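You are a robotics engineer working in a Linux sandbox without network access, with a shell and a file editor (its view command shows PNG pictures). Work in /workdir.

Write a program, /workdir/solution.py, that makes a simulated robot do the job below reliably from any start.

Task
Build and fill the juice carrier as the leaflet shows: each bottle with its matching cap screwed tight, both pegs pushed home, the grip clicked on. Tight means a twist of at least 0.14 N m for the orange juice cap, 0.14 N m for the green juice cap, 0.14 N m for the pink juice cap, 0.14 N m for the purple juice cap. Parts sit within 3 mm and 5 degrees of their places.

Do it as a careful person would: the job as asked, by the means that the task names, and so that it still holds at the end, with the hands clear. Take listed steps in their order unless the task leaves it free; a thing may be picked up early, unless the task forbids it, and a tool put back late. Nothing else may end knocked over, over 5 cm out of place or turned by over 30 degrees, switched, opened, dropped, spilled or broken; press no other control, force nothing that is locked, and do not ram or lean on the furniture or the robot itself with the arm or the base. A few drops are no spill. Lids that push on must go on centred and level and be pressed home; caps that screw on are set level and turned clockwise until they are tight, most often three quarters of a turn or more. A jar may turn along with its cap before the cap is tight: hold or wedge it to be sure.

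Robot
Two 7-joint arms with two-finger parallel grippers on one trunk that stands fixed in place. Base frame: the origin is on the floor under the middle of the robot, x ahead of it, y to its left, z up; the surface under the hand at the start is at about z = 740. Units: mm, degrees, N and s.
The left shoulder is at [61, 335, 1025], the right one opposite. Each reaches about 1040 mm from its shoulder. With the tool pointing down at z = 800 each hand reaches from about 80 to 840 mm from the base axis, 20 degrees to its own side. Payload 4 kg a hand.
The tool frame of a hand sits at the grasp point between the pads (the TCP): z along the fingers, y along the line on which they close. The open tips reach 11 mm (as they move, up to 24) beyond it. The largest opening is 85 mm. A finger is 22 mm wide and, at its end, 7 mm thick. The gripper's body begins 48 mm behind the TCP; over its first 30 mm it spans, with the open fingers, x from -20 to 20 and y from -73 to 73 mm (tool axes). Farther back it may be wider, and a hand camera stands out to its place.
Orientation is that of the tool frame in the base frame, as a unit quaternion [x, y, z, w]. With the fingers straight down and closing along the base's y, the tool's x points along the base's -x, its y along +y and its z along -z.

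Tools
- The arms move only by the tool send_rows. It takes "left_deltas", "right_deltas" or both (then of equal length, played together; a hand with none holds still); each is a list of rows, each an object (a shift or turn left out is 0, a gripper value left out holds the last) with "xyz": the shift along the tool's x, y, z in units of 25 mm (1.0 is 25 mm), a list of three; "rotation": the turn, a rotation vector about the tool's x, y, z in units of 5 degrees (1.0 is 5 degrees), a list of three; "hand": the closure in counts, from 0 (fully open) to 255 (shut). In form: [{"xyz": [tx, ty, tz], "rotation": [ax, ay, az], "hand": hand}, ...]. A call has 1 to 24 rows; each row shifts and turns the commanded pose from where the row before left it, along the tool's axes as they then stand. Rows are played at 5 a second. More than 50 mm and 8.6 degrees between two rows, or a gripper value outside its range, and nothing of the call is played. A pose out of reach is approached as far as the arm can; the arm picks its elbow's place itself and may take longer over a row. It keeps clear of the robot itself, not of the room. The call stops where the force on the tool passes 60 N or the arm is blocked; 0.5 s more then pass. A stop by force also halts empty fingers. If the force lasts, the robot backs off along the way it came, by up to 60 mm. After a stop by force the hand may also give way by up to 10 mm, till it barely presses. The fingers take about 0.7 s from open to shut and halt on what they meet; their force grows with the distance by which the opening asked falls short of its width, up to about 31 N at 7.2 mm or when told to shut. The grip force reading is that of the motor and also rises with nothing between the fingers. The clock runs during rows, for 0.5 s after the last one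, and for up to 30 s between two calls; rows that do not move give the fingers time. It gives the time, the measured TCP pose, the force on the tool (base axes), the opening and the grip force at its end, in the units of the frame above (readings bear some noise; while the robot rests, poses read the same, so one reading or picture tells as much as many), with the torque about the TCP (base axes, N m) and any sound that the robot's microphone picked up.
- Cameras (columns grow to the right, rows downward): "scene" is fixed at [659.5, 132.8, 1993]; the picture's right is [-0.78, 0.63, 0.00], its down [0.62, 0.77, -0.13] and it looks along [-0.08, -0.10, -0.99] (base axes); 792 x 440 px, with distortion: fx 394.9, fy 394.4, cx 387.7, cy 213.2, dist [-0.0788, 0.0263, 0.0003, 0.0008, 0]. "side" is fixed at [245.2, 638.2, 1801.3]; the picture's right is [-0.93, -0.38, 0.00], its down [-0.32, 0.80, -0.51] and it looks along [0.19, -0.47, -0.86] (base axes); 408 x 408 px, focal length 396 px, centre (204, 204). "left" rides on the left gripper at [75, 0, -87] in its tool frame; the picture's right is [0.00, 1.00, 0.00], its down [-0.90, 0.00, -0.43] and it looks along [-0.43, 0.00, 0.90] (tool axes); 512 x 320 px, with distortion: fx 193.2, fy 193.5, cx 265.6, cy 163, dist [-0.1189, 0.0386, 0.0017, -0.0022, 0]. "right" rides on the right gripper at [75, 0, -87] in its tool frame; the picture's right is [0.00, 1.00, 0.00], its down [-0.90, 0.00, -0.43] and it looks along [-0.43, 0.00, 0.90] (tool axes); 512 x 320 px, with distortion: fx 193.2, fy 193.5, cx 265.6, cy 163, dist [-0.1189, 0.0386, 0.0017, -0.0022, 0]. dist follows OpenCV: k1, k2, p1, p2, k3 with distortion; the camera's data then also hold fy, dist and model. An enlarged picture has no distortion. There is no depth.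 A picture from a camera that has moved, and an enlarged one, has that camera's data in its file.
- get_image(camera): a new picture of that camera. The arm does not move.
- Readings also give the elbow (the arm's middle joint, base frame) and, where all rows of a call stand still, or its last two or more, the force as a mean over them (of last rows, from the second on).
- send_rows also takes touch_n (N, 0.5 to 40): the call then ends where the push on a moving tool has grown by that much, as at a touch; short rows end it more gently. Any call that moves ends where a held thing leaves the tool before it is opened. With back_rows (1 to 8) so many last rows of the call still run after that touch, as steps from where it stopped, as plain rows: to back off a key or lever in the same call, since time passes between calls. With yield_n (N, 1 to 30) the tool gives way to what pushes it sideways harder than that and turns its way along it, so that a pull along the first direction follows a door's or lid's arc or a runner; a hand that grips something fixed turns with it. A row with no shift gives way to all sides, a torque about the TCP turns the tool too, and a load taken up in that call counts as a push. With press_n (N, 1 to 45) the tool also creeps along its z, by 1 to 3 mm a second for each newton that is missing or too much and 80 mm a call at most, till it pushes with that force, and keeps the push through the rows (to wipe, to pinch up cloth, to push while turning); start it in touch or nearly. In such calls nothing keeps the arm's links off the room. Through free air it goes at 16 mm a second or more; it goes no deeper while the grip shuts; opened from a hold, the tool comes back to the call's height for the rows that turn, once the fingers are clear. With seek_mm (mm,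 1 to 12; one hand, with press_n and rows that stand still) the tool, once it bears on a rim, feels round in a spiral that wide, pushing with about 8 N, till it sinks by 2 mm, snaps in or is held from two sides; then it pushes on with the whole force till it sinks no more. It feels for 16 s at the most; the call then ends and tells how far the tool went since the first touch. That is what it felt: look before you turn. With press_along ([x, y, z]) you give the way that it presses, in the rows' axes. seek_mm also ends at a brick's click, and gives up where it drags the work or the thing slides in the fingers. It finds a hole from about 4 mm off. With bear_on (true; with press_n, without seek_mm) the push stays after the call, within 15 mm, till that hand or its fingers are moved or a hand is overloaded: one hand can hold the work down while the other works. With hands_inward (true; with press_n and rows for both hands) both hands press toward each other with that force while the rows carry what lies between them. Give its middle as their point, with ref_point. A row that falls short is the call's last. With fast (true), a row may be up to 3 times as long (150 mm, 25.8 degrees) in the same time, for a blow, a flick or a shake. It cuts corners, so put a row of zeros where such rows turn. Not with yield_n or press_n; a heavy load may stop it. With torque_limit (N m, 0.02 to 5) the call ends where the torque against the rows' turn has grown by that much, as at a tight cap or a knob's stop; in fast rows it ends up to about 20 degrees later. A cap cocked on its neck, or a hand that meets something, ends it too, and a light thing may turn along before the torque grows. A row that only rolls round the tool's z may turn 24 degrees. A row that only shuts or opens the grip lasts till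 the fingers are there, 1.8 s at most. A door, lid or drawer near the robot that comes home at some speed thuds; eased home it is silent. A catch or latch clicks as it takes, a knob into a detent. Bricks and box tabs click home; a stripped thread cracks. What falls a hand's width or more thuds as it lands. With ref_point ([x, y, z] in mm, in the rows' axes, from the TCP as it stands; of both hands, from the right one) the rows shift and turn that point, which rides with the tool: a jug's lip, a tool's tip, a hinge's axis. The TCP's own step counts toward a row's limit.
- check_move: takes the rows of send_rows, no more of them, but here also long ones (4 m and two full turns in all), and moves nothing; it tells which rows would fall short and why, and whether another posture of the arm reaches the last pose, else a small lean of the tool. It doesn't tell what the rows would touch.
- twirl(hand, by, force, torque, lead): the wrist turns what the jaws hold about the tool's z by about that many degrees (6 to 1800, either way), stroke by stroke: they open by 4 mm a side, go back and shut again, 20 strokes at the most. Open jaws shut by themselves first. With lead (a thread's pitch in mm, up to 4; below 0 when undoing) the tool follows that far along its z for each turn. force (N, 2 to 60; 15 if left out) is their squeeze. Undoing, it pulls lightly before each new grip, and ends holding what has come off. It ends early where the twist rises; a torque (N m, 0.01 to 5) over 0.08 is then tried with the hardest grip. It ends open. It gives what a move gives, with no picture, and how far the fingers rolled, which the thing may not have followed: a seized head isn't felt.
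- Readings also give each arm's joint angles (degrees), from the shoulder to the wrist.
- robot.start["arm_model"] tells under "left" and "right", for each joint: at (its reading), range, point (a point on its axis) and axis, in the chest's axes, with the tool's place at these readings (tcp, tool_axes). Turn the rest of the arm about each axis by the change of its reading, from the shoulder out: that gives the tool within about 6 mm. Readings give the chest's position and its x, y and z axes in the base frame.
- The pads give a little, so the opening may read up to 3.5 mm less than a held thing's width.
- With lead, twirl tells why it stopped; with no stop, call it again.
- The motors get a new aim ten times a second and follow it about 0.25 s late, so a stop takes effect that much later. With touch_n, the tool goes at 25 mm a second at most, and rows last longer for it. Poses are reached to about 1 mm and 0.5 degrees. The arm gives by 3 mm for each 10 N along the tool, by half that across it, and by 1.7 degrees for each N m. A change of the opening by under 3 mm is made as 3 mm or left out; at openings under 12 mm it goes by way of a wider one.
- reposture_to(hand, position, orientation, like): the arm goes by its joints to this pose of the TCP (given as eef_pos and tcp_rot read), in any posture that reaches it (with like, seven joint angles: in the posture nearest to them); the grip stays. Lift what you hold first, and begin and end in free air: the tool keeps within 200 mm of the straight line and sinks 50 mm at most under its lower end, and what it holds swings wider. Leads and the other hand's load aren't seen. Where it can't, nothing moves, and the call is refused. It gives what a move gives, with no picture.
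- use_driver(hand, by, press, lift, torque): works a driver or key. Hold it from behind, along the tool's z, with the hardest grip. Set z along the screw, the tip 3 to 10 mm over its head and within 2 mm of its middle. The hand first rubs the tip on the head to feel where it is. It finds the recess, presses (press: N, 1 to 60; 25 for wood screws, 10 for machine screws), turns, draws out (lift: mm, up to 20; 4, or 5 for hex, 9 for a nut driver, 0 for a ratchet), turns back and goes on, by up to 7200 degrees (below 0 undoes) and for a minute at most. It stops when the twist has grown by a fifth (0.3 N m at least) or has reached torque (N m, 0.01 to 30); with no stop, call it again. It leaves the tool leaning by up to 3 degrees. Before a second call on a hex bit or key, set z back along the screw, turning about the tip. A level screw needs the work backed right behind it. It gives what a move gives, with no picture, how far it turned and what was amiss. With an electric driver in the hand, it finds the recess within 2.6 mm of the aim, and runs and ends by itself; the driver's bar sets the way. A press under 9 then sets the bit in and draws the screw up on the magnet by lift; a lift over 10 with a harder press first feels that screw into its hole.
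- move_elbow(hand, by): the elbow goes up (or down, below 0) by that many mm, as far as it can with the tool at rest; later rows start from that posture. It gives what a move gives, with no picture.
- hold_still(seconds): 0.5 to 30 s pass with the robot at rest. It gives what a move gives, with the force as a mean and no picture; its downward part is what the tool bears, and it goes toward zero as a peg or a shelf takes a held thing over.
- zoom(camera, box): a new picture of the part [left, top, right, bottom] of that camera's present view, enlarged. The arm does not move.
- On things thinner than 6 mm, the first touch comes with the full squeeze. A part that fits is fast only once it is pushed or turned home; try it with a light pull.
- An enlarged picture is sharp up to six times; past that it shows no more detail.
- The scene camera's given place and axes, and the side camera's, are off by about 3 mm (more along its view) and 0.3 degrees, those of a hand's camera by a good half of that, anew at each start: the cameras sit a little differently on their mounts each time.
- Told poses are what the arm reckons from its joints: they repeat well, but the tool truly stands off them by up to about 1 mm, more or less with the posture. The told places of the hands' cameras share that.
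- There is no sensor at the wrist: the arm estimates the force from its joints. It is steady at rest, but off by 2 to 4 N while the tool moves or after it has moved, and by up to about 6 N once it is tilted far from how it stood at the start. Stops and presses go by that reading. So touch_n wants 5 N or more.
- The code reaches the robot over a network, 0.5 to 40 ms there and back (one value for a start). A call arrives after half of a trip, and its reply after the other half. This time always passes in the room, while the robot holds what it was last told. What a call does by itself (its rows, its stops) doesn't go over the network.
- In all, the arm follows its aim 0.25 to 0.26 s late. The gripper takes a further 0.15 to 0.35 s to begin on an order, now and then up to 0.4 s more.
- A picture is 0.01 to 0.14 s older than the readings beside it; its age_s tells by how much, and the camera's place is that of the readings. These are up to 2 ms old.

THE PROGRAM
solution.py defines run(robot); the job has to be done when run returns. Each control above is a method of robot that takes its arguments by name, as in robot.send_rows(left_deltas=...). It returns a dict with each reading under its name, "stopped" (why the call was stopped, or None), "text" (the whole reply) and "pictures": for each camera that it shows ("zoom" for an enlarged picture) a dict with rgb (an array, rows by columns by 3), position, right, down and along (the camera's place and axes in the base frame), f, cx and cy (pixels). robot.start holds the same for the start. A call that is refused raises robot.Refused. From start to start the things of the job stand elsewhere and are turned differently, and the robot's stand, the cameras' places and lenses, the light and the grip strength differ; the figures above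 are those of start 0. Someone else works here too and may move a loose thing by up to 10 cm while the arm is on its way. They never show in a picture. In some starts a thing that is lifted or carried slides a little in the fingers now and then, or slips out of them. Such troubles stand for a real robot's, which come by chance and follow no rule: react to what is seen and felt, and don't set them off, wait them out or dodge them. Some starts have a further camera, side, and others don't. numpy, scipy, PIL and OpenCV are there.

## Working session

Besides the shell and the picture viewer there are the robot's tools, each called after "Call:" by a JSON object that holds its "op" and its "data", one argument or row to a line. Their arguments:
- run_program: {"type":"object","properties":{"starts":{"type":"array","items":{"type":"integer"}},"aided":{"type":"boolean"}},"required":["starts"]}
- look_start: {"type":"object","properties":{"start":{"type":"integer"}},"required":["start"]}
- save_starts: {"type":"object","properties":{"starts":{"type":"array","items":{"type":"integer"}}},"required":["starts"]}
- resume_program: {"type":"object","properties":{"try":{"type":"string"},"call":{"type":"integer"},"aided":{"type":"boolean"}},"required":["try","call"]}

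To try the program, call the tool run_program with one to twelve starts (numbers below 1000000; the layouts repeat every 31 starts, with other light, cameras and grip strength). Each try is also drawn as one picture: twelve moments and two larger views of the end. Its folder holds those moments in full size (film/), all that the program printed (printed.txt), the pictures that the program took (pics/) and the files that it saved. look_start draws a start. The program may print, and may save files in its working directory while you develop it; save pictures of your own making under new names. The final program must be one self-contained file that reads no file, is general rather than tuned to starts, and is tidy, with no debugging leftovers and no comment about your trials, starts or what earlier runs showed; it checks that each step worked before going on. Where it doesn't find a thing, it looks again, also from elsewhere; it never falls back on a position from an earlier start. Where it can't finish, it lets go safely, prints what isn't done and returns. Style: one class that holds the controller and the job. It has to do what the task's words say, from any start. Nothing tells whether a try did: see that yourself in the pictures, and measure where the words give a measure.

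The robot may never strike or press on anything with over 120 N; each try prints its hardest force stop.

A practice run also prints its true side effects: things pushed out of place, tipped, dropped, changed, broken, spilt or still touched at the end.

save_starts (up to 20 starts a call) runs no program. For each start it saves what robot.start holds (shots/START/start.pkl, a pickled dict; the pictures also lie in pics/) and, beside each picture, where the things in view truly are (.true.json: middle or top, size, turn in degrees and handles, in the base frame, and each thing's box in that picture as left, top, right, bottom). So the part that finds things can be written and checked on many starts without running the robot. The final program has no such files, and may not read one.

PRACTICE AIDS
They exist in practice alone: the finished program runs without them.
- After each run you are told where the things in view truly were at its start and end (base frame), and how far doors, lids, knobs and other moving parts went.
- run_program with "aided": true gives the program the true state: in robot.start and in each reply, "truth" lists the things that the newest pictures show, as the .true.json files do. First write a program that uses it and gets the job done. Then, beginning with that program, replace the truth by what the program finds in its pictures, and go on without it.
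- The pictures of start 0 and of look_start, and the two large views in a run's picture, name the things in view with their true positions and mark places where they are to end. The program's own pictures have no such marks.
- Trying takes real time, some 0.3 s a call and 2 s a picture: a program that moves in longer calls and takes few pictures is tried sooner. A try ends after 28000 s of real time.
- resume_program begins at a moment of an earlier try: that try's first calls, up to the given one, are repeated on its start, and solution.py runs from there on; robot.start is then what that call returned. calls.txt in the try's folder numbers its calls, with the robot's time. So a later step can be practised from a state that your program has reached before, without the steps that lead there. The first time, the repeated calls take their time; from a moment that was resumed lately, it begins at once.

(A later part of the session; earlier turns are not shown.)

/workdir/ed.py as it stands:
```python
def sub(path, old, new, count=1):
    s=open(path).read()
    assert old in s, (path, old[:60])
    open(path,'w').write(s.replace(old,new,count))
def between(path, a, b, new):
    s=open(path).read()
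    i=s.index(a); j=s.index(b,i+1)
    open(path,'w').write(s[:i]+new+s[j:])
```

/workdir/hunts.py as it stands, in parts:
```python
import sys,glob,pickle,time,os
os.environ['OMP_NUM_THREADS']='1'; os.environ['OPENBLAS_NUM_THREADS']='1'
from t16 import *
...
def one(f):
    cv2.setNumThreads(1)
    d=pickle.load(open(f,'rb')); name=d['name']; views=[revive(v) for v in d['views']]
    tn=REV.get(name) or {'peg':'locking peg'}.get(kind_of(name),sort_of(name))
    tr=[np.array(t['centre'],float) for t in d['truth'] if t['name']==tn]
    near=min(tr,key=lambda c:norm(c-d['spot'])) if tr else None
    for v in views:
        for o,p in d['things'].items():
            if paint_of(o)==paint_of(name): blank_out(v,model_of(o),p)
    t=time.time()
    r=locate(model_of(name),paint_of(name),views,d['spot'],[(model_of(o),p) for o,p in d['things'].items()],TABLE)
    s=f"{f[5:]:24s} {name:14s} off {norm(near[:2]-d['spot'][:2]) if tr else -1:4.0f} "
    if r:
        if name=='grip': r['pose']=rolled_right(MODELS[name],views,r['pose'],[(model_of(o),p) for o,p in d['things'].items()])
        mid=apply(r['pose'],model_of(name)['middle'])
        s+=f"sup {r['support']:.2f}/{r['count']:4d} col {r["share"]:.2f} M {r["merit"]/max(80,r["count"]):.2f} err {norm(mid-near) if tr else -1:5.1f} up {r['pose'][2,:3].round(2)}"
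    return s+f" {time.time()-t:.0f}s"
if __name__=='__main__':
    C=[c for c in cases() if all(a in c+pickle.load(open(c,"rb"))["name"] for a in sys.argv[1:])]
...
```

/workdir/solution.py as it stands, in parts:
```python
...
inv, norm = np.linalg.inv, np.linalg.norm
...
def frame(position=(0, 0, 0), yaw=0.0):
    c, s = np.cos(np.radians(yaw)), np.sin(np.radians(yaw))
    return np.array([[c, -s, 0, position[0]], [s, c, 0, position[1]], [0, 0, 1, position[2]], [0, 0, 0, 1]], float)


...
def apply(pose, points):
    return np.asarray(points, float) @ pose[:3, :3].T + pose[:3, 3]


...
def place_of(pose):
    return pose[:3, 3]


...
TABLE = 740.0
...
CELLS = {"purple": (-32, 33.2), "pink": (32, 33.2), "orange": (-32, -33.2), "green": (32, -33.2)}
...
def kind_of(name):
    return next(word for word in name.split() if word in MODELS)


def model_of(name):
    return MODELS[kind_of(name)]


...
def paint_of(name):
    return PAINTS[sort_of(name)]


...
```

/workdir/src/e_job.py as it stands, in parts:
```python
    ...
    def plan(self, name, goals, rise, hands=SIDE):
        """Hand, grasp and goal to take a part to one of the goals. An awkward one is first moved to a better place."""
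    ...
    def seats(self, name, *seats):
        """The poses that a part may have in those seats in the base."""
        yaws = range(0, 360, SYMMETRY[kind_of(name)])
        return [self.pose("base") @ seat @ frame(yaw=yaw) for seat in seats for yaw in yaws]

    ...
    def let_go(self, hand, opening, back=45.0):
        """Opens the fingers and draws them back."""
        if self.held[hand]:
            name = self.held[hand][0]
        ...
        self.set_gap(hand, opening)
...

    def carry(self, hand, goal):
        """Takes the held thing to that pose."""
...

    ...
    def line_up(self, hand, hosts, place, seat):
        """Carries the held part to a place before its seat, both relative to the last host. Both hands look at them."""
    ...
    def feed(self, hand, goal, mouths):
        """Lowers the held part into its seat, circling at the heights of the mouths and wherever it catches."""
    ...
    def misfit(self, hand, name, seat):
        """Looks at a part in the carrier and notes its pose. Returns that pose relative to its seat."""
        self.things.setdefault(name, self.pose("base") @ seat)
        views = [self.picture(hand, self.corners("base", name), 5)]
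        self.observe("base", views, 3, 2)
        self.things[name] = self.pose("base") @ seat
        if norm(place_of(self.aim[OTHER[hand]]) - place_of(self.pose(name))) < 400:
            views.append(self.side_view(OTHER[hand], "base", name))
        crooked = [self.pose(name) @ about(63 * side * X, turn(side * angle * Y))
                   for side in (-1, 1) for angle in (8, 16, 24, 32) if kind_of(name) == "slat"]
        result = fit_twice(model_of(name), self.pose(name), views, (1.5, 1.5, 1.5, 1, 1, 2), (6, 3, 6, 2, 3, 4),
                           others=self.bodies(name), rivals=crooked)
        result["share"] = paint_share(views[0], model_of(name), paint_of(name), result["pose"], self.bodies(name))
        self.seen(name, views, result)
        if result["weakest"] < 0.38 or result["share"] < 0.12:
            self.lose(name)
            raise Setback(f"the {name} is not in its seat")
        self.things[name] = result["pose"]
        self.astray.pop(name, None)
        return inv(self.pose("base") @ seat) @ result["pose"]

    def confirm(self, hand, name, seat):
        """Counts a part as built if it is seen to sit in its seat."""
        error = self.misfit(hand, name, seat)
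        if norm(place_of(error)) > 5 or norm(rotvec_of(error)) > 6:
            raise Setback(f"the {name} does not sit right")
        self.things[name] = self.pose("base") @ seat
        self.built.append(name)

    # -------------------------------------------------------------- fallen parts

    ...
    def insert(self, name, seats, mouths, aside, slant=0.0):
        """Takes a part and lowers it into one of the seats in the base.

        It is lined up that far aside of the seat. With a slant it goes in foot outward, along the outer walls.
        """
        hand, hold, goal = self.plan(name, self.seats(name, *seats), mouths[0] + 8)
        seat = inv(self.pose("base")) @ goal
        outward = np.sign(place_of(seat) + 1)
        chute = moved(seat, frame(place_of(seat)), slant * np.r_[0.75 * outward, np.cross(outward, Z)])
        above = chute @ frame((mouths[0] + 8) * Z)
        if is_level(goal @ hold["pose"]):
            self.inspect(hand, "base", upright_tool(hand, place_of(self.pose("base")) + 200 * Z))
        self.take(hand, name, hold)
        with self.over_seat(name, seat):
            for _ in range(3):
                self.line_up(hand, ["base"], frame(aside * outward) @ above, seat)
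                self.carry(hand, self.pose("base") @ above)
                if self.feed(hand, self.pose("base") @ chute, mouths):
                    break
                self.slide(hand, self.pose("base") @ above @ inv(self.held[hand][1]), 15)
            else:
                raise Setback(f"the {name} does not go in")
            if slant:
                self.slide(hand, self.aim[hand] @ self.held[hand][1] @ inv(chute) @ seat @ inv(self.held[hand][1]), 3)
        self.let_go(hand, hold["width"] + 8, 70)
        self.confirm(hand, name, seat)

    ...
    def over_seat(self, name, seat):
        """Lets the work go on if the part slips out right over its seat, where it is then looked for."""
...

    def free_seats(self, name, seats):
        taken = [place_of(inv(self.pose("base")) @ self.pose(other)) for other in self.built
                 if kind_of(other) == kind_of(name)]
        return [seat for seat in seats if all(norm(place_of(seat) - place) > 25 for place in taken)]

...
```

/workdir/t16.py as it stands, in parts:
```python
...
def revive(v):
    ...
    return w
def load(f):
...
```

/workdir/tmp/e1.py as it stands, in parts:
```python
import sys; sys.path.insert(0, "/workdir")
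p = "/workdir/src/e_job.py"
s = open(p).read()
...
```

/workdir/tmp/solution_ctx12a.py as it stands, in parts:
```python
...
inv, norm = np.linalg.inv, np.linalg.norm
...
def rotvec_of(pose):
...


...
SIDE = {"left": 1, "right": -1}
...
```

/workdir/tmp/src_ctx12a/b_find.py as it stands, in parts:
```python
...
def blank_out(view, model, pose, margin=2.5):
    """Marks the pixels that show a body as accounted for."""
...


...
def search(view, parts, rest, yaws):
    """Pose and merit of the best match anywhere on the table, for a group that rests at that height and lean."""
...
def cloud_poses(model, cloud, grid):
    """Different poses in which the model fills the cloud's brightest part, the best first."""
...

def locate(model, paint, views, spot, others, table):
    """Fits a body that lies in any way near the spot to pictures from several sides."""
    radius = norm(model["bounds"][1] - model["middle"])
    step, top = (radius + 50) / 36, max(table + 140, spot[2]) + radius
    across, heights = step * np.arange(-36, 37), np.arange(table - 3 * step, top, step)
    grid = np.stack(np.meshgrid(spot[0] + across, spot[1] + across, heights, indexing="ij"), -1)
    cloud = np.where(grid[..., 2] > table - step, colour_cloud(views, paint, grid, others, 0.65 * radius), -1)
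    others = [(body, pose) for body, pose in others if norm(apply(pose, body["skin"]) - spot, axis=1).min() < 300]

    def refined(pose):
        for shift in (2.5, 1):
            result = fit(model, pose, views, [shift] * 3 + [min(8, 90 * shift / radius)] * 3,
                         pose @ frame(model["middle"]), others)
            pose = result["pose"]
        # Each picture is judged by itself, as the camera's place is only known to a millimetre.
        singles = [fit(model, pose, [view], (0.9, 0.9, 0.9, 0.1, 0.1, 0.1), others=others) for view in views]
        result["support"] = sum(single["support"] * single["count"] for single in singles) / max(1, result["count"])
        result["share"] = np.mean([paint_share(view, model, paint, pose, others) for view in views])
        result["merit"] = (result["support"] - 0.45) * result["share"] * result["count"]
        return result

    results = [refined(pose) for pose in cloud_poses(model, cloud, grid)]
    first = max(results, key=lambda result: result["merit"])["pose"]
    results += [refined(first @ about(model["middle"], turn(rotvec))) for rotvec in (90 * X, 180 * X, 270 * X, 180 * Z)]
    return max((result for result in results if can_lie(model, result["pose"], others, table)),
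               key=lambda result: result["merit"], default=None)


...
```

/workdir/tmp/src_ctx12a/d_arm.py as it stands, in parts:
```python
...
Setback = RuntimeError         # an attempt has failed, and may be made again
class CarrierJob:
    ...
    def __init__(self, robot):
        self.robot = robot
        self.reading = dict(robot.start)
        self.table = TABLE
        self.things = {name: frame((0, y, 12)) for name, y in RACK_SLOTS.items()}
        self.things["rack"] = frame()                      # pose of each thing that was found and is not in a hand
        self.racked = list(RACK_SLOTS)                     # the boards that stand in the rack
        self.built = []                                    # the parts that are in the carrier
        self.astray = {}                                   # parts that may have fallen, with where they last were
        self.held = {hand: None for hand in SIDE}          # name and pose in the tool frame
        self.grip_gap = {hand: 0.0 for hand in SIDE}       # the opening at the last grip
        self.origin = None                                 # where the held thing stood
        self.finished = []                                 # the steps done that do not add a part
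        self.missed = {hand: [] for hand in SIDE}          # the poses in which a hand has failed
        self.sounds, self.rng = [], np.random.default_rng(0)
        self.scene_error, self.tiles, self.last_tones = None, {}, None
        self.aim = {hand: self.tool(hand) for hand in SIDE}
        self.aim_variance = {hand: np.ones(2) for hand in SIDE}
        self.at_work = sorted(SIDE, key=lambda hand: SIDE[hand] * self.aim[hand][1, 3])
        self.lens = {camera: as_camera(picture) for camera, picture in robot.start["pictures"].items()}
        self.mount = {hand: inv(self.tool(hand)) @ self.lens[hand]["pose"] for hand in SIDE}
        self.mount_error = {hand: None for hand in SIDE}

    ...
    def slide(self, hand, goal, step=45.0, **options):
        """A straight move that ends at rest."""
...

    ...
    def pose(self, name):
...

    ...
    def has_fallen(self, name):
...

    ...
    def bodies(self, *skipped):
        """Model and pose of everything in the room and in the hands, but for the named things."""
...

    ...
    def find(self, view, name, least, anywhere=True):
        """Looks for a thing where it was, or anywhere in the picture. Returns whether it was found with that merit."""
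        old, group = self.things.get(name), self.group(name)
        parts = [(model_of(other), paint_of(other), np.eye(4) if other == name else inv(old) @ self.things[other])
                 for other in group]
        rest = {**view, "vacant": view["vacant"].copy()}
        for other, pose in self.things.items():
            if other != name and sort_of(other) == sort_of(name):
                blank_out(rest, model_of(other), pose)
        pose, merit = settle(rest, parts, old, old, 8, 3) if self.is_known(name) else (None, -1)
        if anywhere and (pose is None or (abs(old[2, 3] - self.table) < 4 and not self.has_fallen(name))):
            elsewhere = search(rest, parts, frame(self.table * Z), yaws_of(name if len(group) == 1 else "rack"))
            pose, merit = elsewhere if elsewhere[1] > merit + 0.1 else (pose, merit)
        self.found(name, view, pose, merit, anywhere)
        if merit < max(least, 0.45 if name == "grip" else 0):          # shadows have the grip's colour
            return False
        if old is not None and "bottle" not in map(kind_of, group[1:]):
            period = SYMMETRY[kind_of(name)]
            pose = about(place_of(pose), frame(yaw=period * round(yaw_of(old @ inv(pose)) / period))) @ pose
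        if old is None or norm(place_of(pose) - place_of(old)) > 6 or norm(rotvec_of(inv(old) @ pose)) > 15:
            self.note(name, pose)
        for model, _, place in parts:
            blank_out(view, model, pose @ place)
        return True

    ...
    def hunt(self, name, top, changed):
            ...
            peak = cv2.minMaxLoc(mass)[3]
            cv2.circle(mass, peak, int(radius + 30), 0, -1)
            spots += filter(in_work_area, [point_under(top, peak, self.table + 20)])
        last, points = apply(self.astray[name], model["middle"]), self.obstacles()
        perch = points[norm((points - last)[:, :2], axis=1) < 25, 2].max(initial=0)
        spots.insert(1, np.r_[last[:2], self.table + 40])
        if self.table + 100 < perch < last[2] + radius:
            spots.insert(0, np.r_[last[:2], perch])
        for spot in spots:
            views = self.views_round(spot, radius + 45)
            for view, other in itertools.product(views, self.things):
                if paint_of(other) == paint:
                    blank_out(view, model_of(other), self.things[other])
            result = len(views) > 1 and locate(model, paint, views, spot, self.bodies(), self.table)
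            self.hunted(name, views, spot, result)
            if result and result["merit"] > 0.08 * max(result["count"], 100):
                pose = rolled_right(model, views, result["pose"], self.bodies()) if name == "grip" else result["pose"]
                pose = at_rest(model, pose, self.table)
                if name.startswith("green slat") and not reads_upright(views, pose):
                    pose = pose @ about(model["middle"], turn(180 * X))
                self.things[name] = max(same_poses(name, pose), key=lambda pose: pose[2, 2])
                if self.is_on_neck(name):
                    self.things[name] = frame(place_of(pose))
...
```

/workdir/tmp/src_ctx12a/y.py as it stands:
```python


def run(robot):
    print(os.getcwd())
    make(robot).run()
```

```bash
cd /workdir && cat t16.py | head -30; python3 - <<'EOF'
from ed import *
sub("src/b_find.py", '''def locate(model, paint, views, spot, others, table):
    """Fits a body that lies in any way near the spot to pictures from several sides."""''',
'''def locate(model, paint, views, spot, others, table, guesses):
    """Fits a body that lies in any way near the spot, or at one of the guessed poses, to pictures from several sides."""''')
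sub("src/b_find.py", "for pose in cloud_poses(model, cloud, grid)]", "for pose in cloud_poses(model, cloud, grid) + guesses]")
EOF
./build.sh dev.py y.py; cat > hunts2.py <<'EOF'
import sys,glob,pickle,time,os
os.environ['OMP_NUM_THREADS']='1'; os.environ['OPENBLAS_NUM_THREADS']='1'
from t16 import *
import solution
from multiprocessing import Pool
def seats_of(name):
    k=kind_of(name)
    if k=='bottle': return [frame((*CELLS[name.split()[0]],12))]
    if k=='slat': return [frame((0,y,12 if 'plain' in name else 42)) for y in (62.25,-62.25)]
    if k=='divider': return [frame(12*Z,90)]
    if k=='handle': return [frame(12*Z)]
    return []
def one(f):
    cv2.setNumThreads(1)
    d=pickle.load(open(f,'rb')); name=d['name']
    g=[d['things']['base']@s for s in seats_of(name)]
    g=[p for p in g if norm((place_of(p)-d['spot'])[:2])<70]
    if not g: return None
    views=[revive(v) for v in d['views']]
    for v in views:
        for o,p in d['things'].items():
            if paint_of(o)==paint_of(name): blank_out(v,model_of(o),p)
    others=[(model_of(o),p) for o,p in d['things'].items()]
    s=f"{f[5:]:24s} {name:14s}"
    keep=solution.cloud_poses
    for only in (1,0):
        solution.cloud_poses=(lambda *a: []) if only else keep
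        r=locate(model_of(name),paint_of(name),views,d['spot'],others,TABLE,g)
        if r:
            e=min(norm(apply(r['pose'],model_of(name)['middle'])-apply(p,model_of(name)['middle'])) for p in g)
            s+=f" | sup {r['support']:.2f}/{r['count']:4d} col {r['share']:.2f} M {r['merit']/max(100,r['count']):5.2f} off {e:5.1f} up {r['pose'][2,2]:5.2f}"
        else: s+=" | None"
    return s
if __name__=='__main__':
    C=[f[:f.index('_hunt_')]+'.pkl' for f in sorted(glob.glob('runs/05[2-9]_*/f*_hunt_*.jpg'))]
    with Pool(2) as p:
        for s in p.imap(one,C):
            if s: print(s,flush=True)
EOF
python3 hunts2.py
```

```text
import pickle,glob,numpy as np,cv2,geo
from solution import *
import solution as S
np.set_printoptions(precision=2,suppress=True,linewidth=200)
def revive(v):
    w=as_view({k:x for k,x in v.items() if k not in ('pose','grippers')}); w['pose']=v['pose']
    w['covers']=[(gripper_body(*a),t) for a,t in v.get('grippers',[])]
    return w
def load(f):
    d=pickle.load(open(f,'rb')); v=d['view'] if 'view' in d else d['views'][0]
    w=revive(v)
    hand=min(SIDE,key=lambda h:norm(place_of(d['tools'][h])-place_of(w['pose'])))
    w['covers']=w['covers'] or [(gripper_body(round(d['gaps'][hand]),16),d['tools'][hand])]
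    return d,w,hand
ok 0.6
055_start54595/f025.pkl  plain slat 1   | sup 1.04/ 249 col 0.44 M  0.26 off   1.7 up -1.00 | sup 1.04/ 249 col 0.44 M  0.26 off   1.7 up -1.00
055_start54595/f026.pkl  plain slat 1   | sup 0.86/ 319 col 0.44 M  0.18 off   0.7 up -1.00 | sup 0.86/ 319 col 0.44 M  0.18 off   0.7 up -1.00
055_start54595/f028.pkl  plain slat 1   | sup 0.86/ 427 col 0.33 M  0.14 off   0.4 up  1.00 | sup 0.86/ 427 col 0.33 M  0.14 off   0.4 up  1.00
055_start54595/f030.pkl  plain slat 1   | sup 0.90/ 335 col 0.46 M  0.21 off   1.0 up  1.00 | sup 0.90/ 335 col 0.46 M  0.21 off   1.0 up  1.00
055_start54595/f032.pkl  plain slat 1   | sup 0.85/ 277 col 0.45 M  0.18 off   1.3 up  1.00 | sup 0.85/ 277 col 0.45 M  0.18 off   1.3 up  1.00
055_start54595/f034.pkl  plain slat 1   | sup 1.00/ 223 col 0.45 M  0.25 off   1.2 up  1.00 | sup 1.00/ 223 col 0.45 M  0.25 off   1.2 up  1.00
055_start54595/f036.pkl  plain slat 1   | sup 0.87/ 222 col 0.46 M  0.19 off   1.7 up  1.00 | sup 0.87/ 222 col 0.46 M  0.19 off   1.7 up  1.00
055_start54595/f038.pkl  plain slat 1   | sup 1.05/ 276 col 0.45 M  0.27 off   0.3 up  1.00 | sup 1.05/ 276 col 0.45 M  0.27 off   0.3 up  1.00
055_start54595/f040.pkl  plain slat 1   | sup 0.75/ 506 col 0.34 M  0.10 off   0.6 up -1.00 | sup 0.75/ 506 col 0.34 M  0.10 off   0.6 up -1.00
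055_start54595/f042.pkl  plain slat 1   | sup 0.83/ 321 col 0.44 M  0.17 off   0.6 up -1.00 | sup 0.83/ 321 col 0.44 M  0.17 off   0.6 up -1.00
055_start54595/f044.pkl  plain slat 1   | sup 0.81/ 300 col 0.44 M  0.16 off   0.7 up -1.00 | sup 0.81/ 300 col 0.44 M  0.16 off   0.7 up -1.00
055_start54595/f046.pkl  plain slat 1   | sup 0.78/ 476 col 0.30 M  0.10 off   0.7 up  1.00 | sup 0.78/ 476 col 0.30 M  0.10 off   0.7 up  1.00
056_start52299/f031.pkl  plain slat 2   | sup 0.58/ 531 col 0.29 M  0.04 off   6.1 up  1.00 | sup 0.58/ 443 col 0.30 M  0.04 off  10.8 up  0.37
056_start52299/f032.pkl  plain slat 2   | sup 0.55/ 611 col 0.32 M  0.03 off  17.7 up  0.04 | sup 0.61/ 515 col 0.52 M  0.08 off  29.5 up -0.90
056_start52299/f035.pkl  plain slat 2   | sup 0.98/ 395 col 0.29 M  0.15 off   1.6 up -1.00 | sup 0.98/ 395 col 0.29 M  0.15 off   1.6 up -1.00
056_start52299/f036.pkl  plain slat 2   | sup 0.49/ 468 col 0.20 M  0.01 off   4.5 up -0.05 | sup 0.93/ 605 col 0.52 M  0.25 off  55.9 up -0.99
056_start52299/f093.pkl  orange bottle  | sup 0.74/ 264 col 0.71 M  0.20 off   1.6 up  1.00 | sup 0.74/ 264 col 0.71 M  0.20 off   1.6 up  1.00
056_start52299/f094.pkl  orange bottle  | sup 0.79/ 299 col 0.74 M  0.25 off   1.2 up  1.00 | sup 0.79/ 299 col 0.74 M  0.25 off   1.2 up  1.00
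056_start52299/f096.pkl  orange bottle  | sup 0.76/ 324 col 0.73 M  0.23 off   0.9 up  1.00 | sup 0.76/ 324 col 0.73 M  0.23 off   0.9 up  1.00
056_start52299/f098.pkl  orange bottle  | sup 0.69/ 264 col 0.70 M  0.16 off   1.3 up  1.00 | sup 0.69/ 264 col 0.70 M  0.16 off   1.3 up  1.00
056_start52299/f100.pkl  orange bottle  | sup 0.67/ 262 col 0.69 M  0.15 off   1.3 up  1.00 | sup 0.67/ 262 col 0.69 M  0.15 off   1.3 up  1.00
056_start52299/f102.pkl  orange bottle  | sup 0.81/ 255 col 0.72 M  0.26 off   1.2 up  1.00 | sup 0.81/ 255 col 0.72 M  0.26 off   1.2 up  1.00
056_start52299/f104.pkl  orange bottle  | sup 0.76/ 321 col 0.68 M  0.21 off   1.2 up  1.00 | sup 0.76/ 321 col 0.68 M  0.21 off   1.2 up  1.00
056_start52299/f106.pkl  orange bottle  | sup 0.69/ 254 col 0.69 M  0.17 off   1.3 up  1.00 | sup 0.69/ 254 col 0.69 M  0.17 off   1.3 up  1.00
056_start52299/f108.pkl  orange bottle  | sup 0.73/ 265 col 0.70 M  0.19 off   1.2 up  1.00 | sup 0.73/ 265 col 0.70 M  0.19 off   1.2 up  1.00
056_start52299/f110.pkl  orange bottle  | sup 0.76/ 312 col 0.70 M  0.21 off   1.2 up  1.00 | sup 0.76/ 312 col 0.70 M  0.21 off   1.2 up  1.00
056_start52299/f112.pkl  orange bottle  | sup 0.73/ 257 col 0.68 M  0.19 off   1.4 up  1.00 | sup 0.73/ 257 col 0.68 M  0.19 off   1.4 up  1.00
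056_start52299/f114.pkl  orange bottle  | sup 0.71/ 267 col 0.69 M  0.18 off   1.1 up  1.00 | sup 0.71/ 267 col 0.69 M  0.18 off   1.1 up  1.00
056_start54595/f023.pkl  plain slat 1   | sup 0.39/ 383 col 0.38 M -0.02 off   5.4 up  0.99 | sup 0.65/ 662 col 0.59 M  0.12 off  25.8 up -0.82
056_start54595/f058.pkl  green slat 2   | sup 0.52/ 538 col 0.44 M  0.03 off   6.0 up -1.00 | sup 0.96/ 504 col 0.81 M  0.41 off  26.4 up  0.99
056_start54595/f075.pkl  divider        | sup 0.47/ 493 col 0.29 M  0.01 off  14.3 up -0.16 | sup 0.72/ 701 col 0.48 M  0.13 off  33.7 up  0.87
056_start54595/f091.pkl  purple bottle  | sup 0.75/ 321 col 0.54 M  0.17 off   2.0 up  1.00 | sup 0.75/ 321 col 0.54 M  0.17 off   2.0 up  1.00
056_start54595/f121.pkl  green bottle   | sup 0.68/ 276 col 0.75 M  0.17 off   1.4 up  1.00 | sup 0.68/ 276 col 0.75 M  0.17 off   1.4 up  1.00
056_start54595/f122.pkl  green bottle   | sup 0.76/ 311 col 0.68 M  0.21 off   1.4 up  1.00 | sup 0.76/ 311 col 0.68 M  0.21 off   1.4 up  1.00
056_start54595/f124.pkl  green bottle   | sup 0.73/ 313 col 0.68 M  0.19 off   1.3 up  1.00 | sup 0.73/ 313 col 0.68 M  0.19 off   1.3 up  1.00
057_start54595/f080.pkl  divider        | sup 0.36/ 508 col 0.27 M -0.03 off   7.3 up  0.98 | sup 0.74/ 703 col 0.40 M  0.11 off  33.9 up  0.88
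```

```bash
cd /workdir && python3 - <<'EOF'
from ed import *
e="src/e_job.py"; d="src/d_arm.py"
sub(e, '''        self.things.setdefault(name, self.pose("base") @ seat)
''', '')
between(e, '''        with self.over_seat(name, seat):''', '''    def free_seats(''', '''        self.bound_for[name] = [seat]
        for _ in range(3):
            self.line_up(hand, ["base"], frame(aside * outward) @ above, seat)
            self.carry(hand, self.pose("base") @ above)
            if self.feed(hand, self.pose("base") @ chute, mouths):
                break
            self.slide(hand, self.pose("base") @ above @ inv(self.held[hand][1]), 15)
        else:
            raise Setback(f"the {name} does not go in")
        if slant:
            self.slide(hand, self.aim[hand] @ self.held[hand][1] @ inv(chute) @ seat @ inv(self.held[hand][1]), 3)
        self.let_go(hand, hold["width"] + 8, 70)
        self.misfit(hand, name, seat)
        if not self.confirm(name, [seat], 5):
            raise Setback(f"the {name} does not sit right")

''')
sub(e, '''        hand, hold, goal = self.plan(name, self.seats(name, *seats), mouths[0] + 8)
''', '''        if self.confirm(name, seats, 3):                   # it has slipped out of the fingers into its place
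            return
        hand, hold, goal = self.plan(name, self.seats(name, *seats), mouths[0] + 8)
''')
between(e, '''    def confirm(''', '''    # -------------------------------------------------------------- fallen parts''', '''    def confirm(self, name, seats, tolerance):
        """Counts a part as built if it was seen within so many mm and degrees of a seat. Returns whether it was."""
        for goal in self.seats(name, *seats):
            error = inv(goal) @ self.pose(name)
            if max(norm(place_of(error)), norm(rotvec_of(error))) < tolerance:
                self.things[name] = goal
                self.built.append(name)
        return name in self.built

''')
sub(d, '''        self.held = {hand: None for hand in SIDE} ''', '''        self.bound_for = {}                                # the seats in the base to which parts were on their way
        self.held = {hand: None for hand in SIDE} ''')
sub(d, '''            result = len(views) > 1 and locate(model, paint, views, spot, self.bodies(), self.table)
''', '''            result = len(views) > 1 and locate(model, paint, views, spot, self.bodies(), self.table, seats)
''')
sub(d, '''        for spot in spots:
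            views = self.views_round''', '''        seats = [self.pose("base") @ seat for seat in self.bound_for.get(name, ())]
        for spot in spots:
            views = self.views_round''')
sub(d, "(abs(old[2, 3] - self.table) < 4 and not self.has_fallen(name))", "(old[2, 3] < self.table + 12 and not self.has_fallen(name))")
sub("src/b_find.py", "near the spot, or at one of the guessed poses, to pictures from several sides.", "near the spot, or at a guessed pose, to pictures from several sides.")
EOF
grep -n "confirm" src/*.py; grep -nE "self\.table ?[-+)]|- self\.table" src/d_arm.py src/e_job.py | cut -c1-170; grep -h 'misfit[12] .*\(slat\|bottle\|divider\|handle\)' runs/057_*/log.txt runs/056_*/log.txt | python3 -c "
import sys,re,numpy as np
R=[]
for l in sys.stdin:
    m=re.search(r' d \[(.*)\] \[(.*)\]',l); R.append([np.linalg.norm([float(x) for x in g.split()]) for g in m.groups()])
R=np.array(R); print(len(R), np.sort(R[:,0])[-14:].round(1), np.sort(R[:,1])[-14:].round(1))"
```

```text
src/e_job.py:318:    def confirm(self, name, seats, tolerance):
src/e_job.py:450:        if self.confirm(name, seats, 3):                   # it has slipped out of the fingers into its place
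src/e_job.py:473:        if not self.confirm(name, [seat], 5):
src/d_arm.py:259:        return name in self.things and self.things[name][2, 3] > self.table - 50
src/d_arm.py:302:        result = min(30, lowest_point(tool, gap) - self.table + 8, box_distance(local[near], gripper_boxes(gap)))
src/d_arm.py:306:                         apply(pose, model["corners"])[:, 2].min() - self.table + 8)
src/d_arm.py:312:        return np.inf if free < 0.5 or lowest_point(tool, width) < self.table - 0.5 else 6 * max(0, 1 - free / 8) ** 2
src/d_arm.py:487:        tile = size * min(1, 1.25 * whole["f"] / (whole["pose"][2, 3] - self.table))
src/d_arm.py:488:        uv = project(whole, box(np.arange(300, 1000, 25), np.arange(-680, 700, 25), (self.table, self.table + 80)))
src/d_arm.py:512:        if anywhere and (pose is None or (old[2, 3] < self.table + 12 and not self.has_fallen(name))):
src/d_arm.py:551:            spots += filter(in_work_area, [point_under(top, peak, self.table + 20)])
src/d_arm.py:554:        spots.insert(1, np.r_[last[:2], self.table + 40])
src/d_arm.py:555:        if self.table + 100 < perch < last[2] + radius:
src/d_arm.py:567:                pose = at_rest(model, pose, self.table)
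src/e_job.py:50:        return [frame((*place, self.table), yaw) for place in places for yaw in range(0, 360, 30)]
src/e_job.py:145:        tool = frame(max(0, self.table + 0.8 - lowest_point(tool, hold["width"])) * Z) @ tool
src/e_job.py:332:        return frame((self.table - apply(pose, model_of(name)["corners"])[:, 2].min()) * Z) @ pose
src/e_job.py:336:        return [hold for hold in pinches(kind_of(name)) if all(from_above(pose, hold, self.table) for pose in poses)]
src/e_job.py:386:                pose = frame((x, y, self.table + height), yaw) @ level
src/e_job.py:418:            spot = frame((x, y, self.table), 105)
src/e_job.py:699:            if self.aim[hand][2, 3] < self.table + 250:
src/e_job.py:718:                for way in ((*inward, 0), (self.table - corners[:, 2].min()) * Z):
149 [ 1.9  1.9  1.9  1.9  2.   2.   2.   2.1  2.3  2.3 13.4 17.5 18.1 20.9] [ 1.1  1.1  1.2  1.2  1.2  1.3  1.6  1.6  2.   2.2  3.9  5.9 32.  37.8]
```

```bash
cd /workdir && sed -i 's/old\[2, 3\] < self.table + 12 and/old[2, 3] < self.table + 9 and/' src/d_arm.py && ./final.sh && ./build.sh dev.py z4.py
python3 -c "print([(s, s%31) for s in [200001+1009*k for k in range(9)]])"
```

```text
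ok 2225
ok 0.5
[(200001, 20), (201010, 6), (202019, 23), (203028, 9), (204037, 26), (205046, 12), (206055, 29), (207064, 15), (208073, 1)]
```

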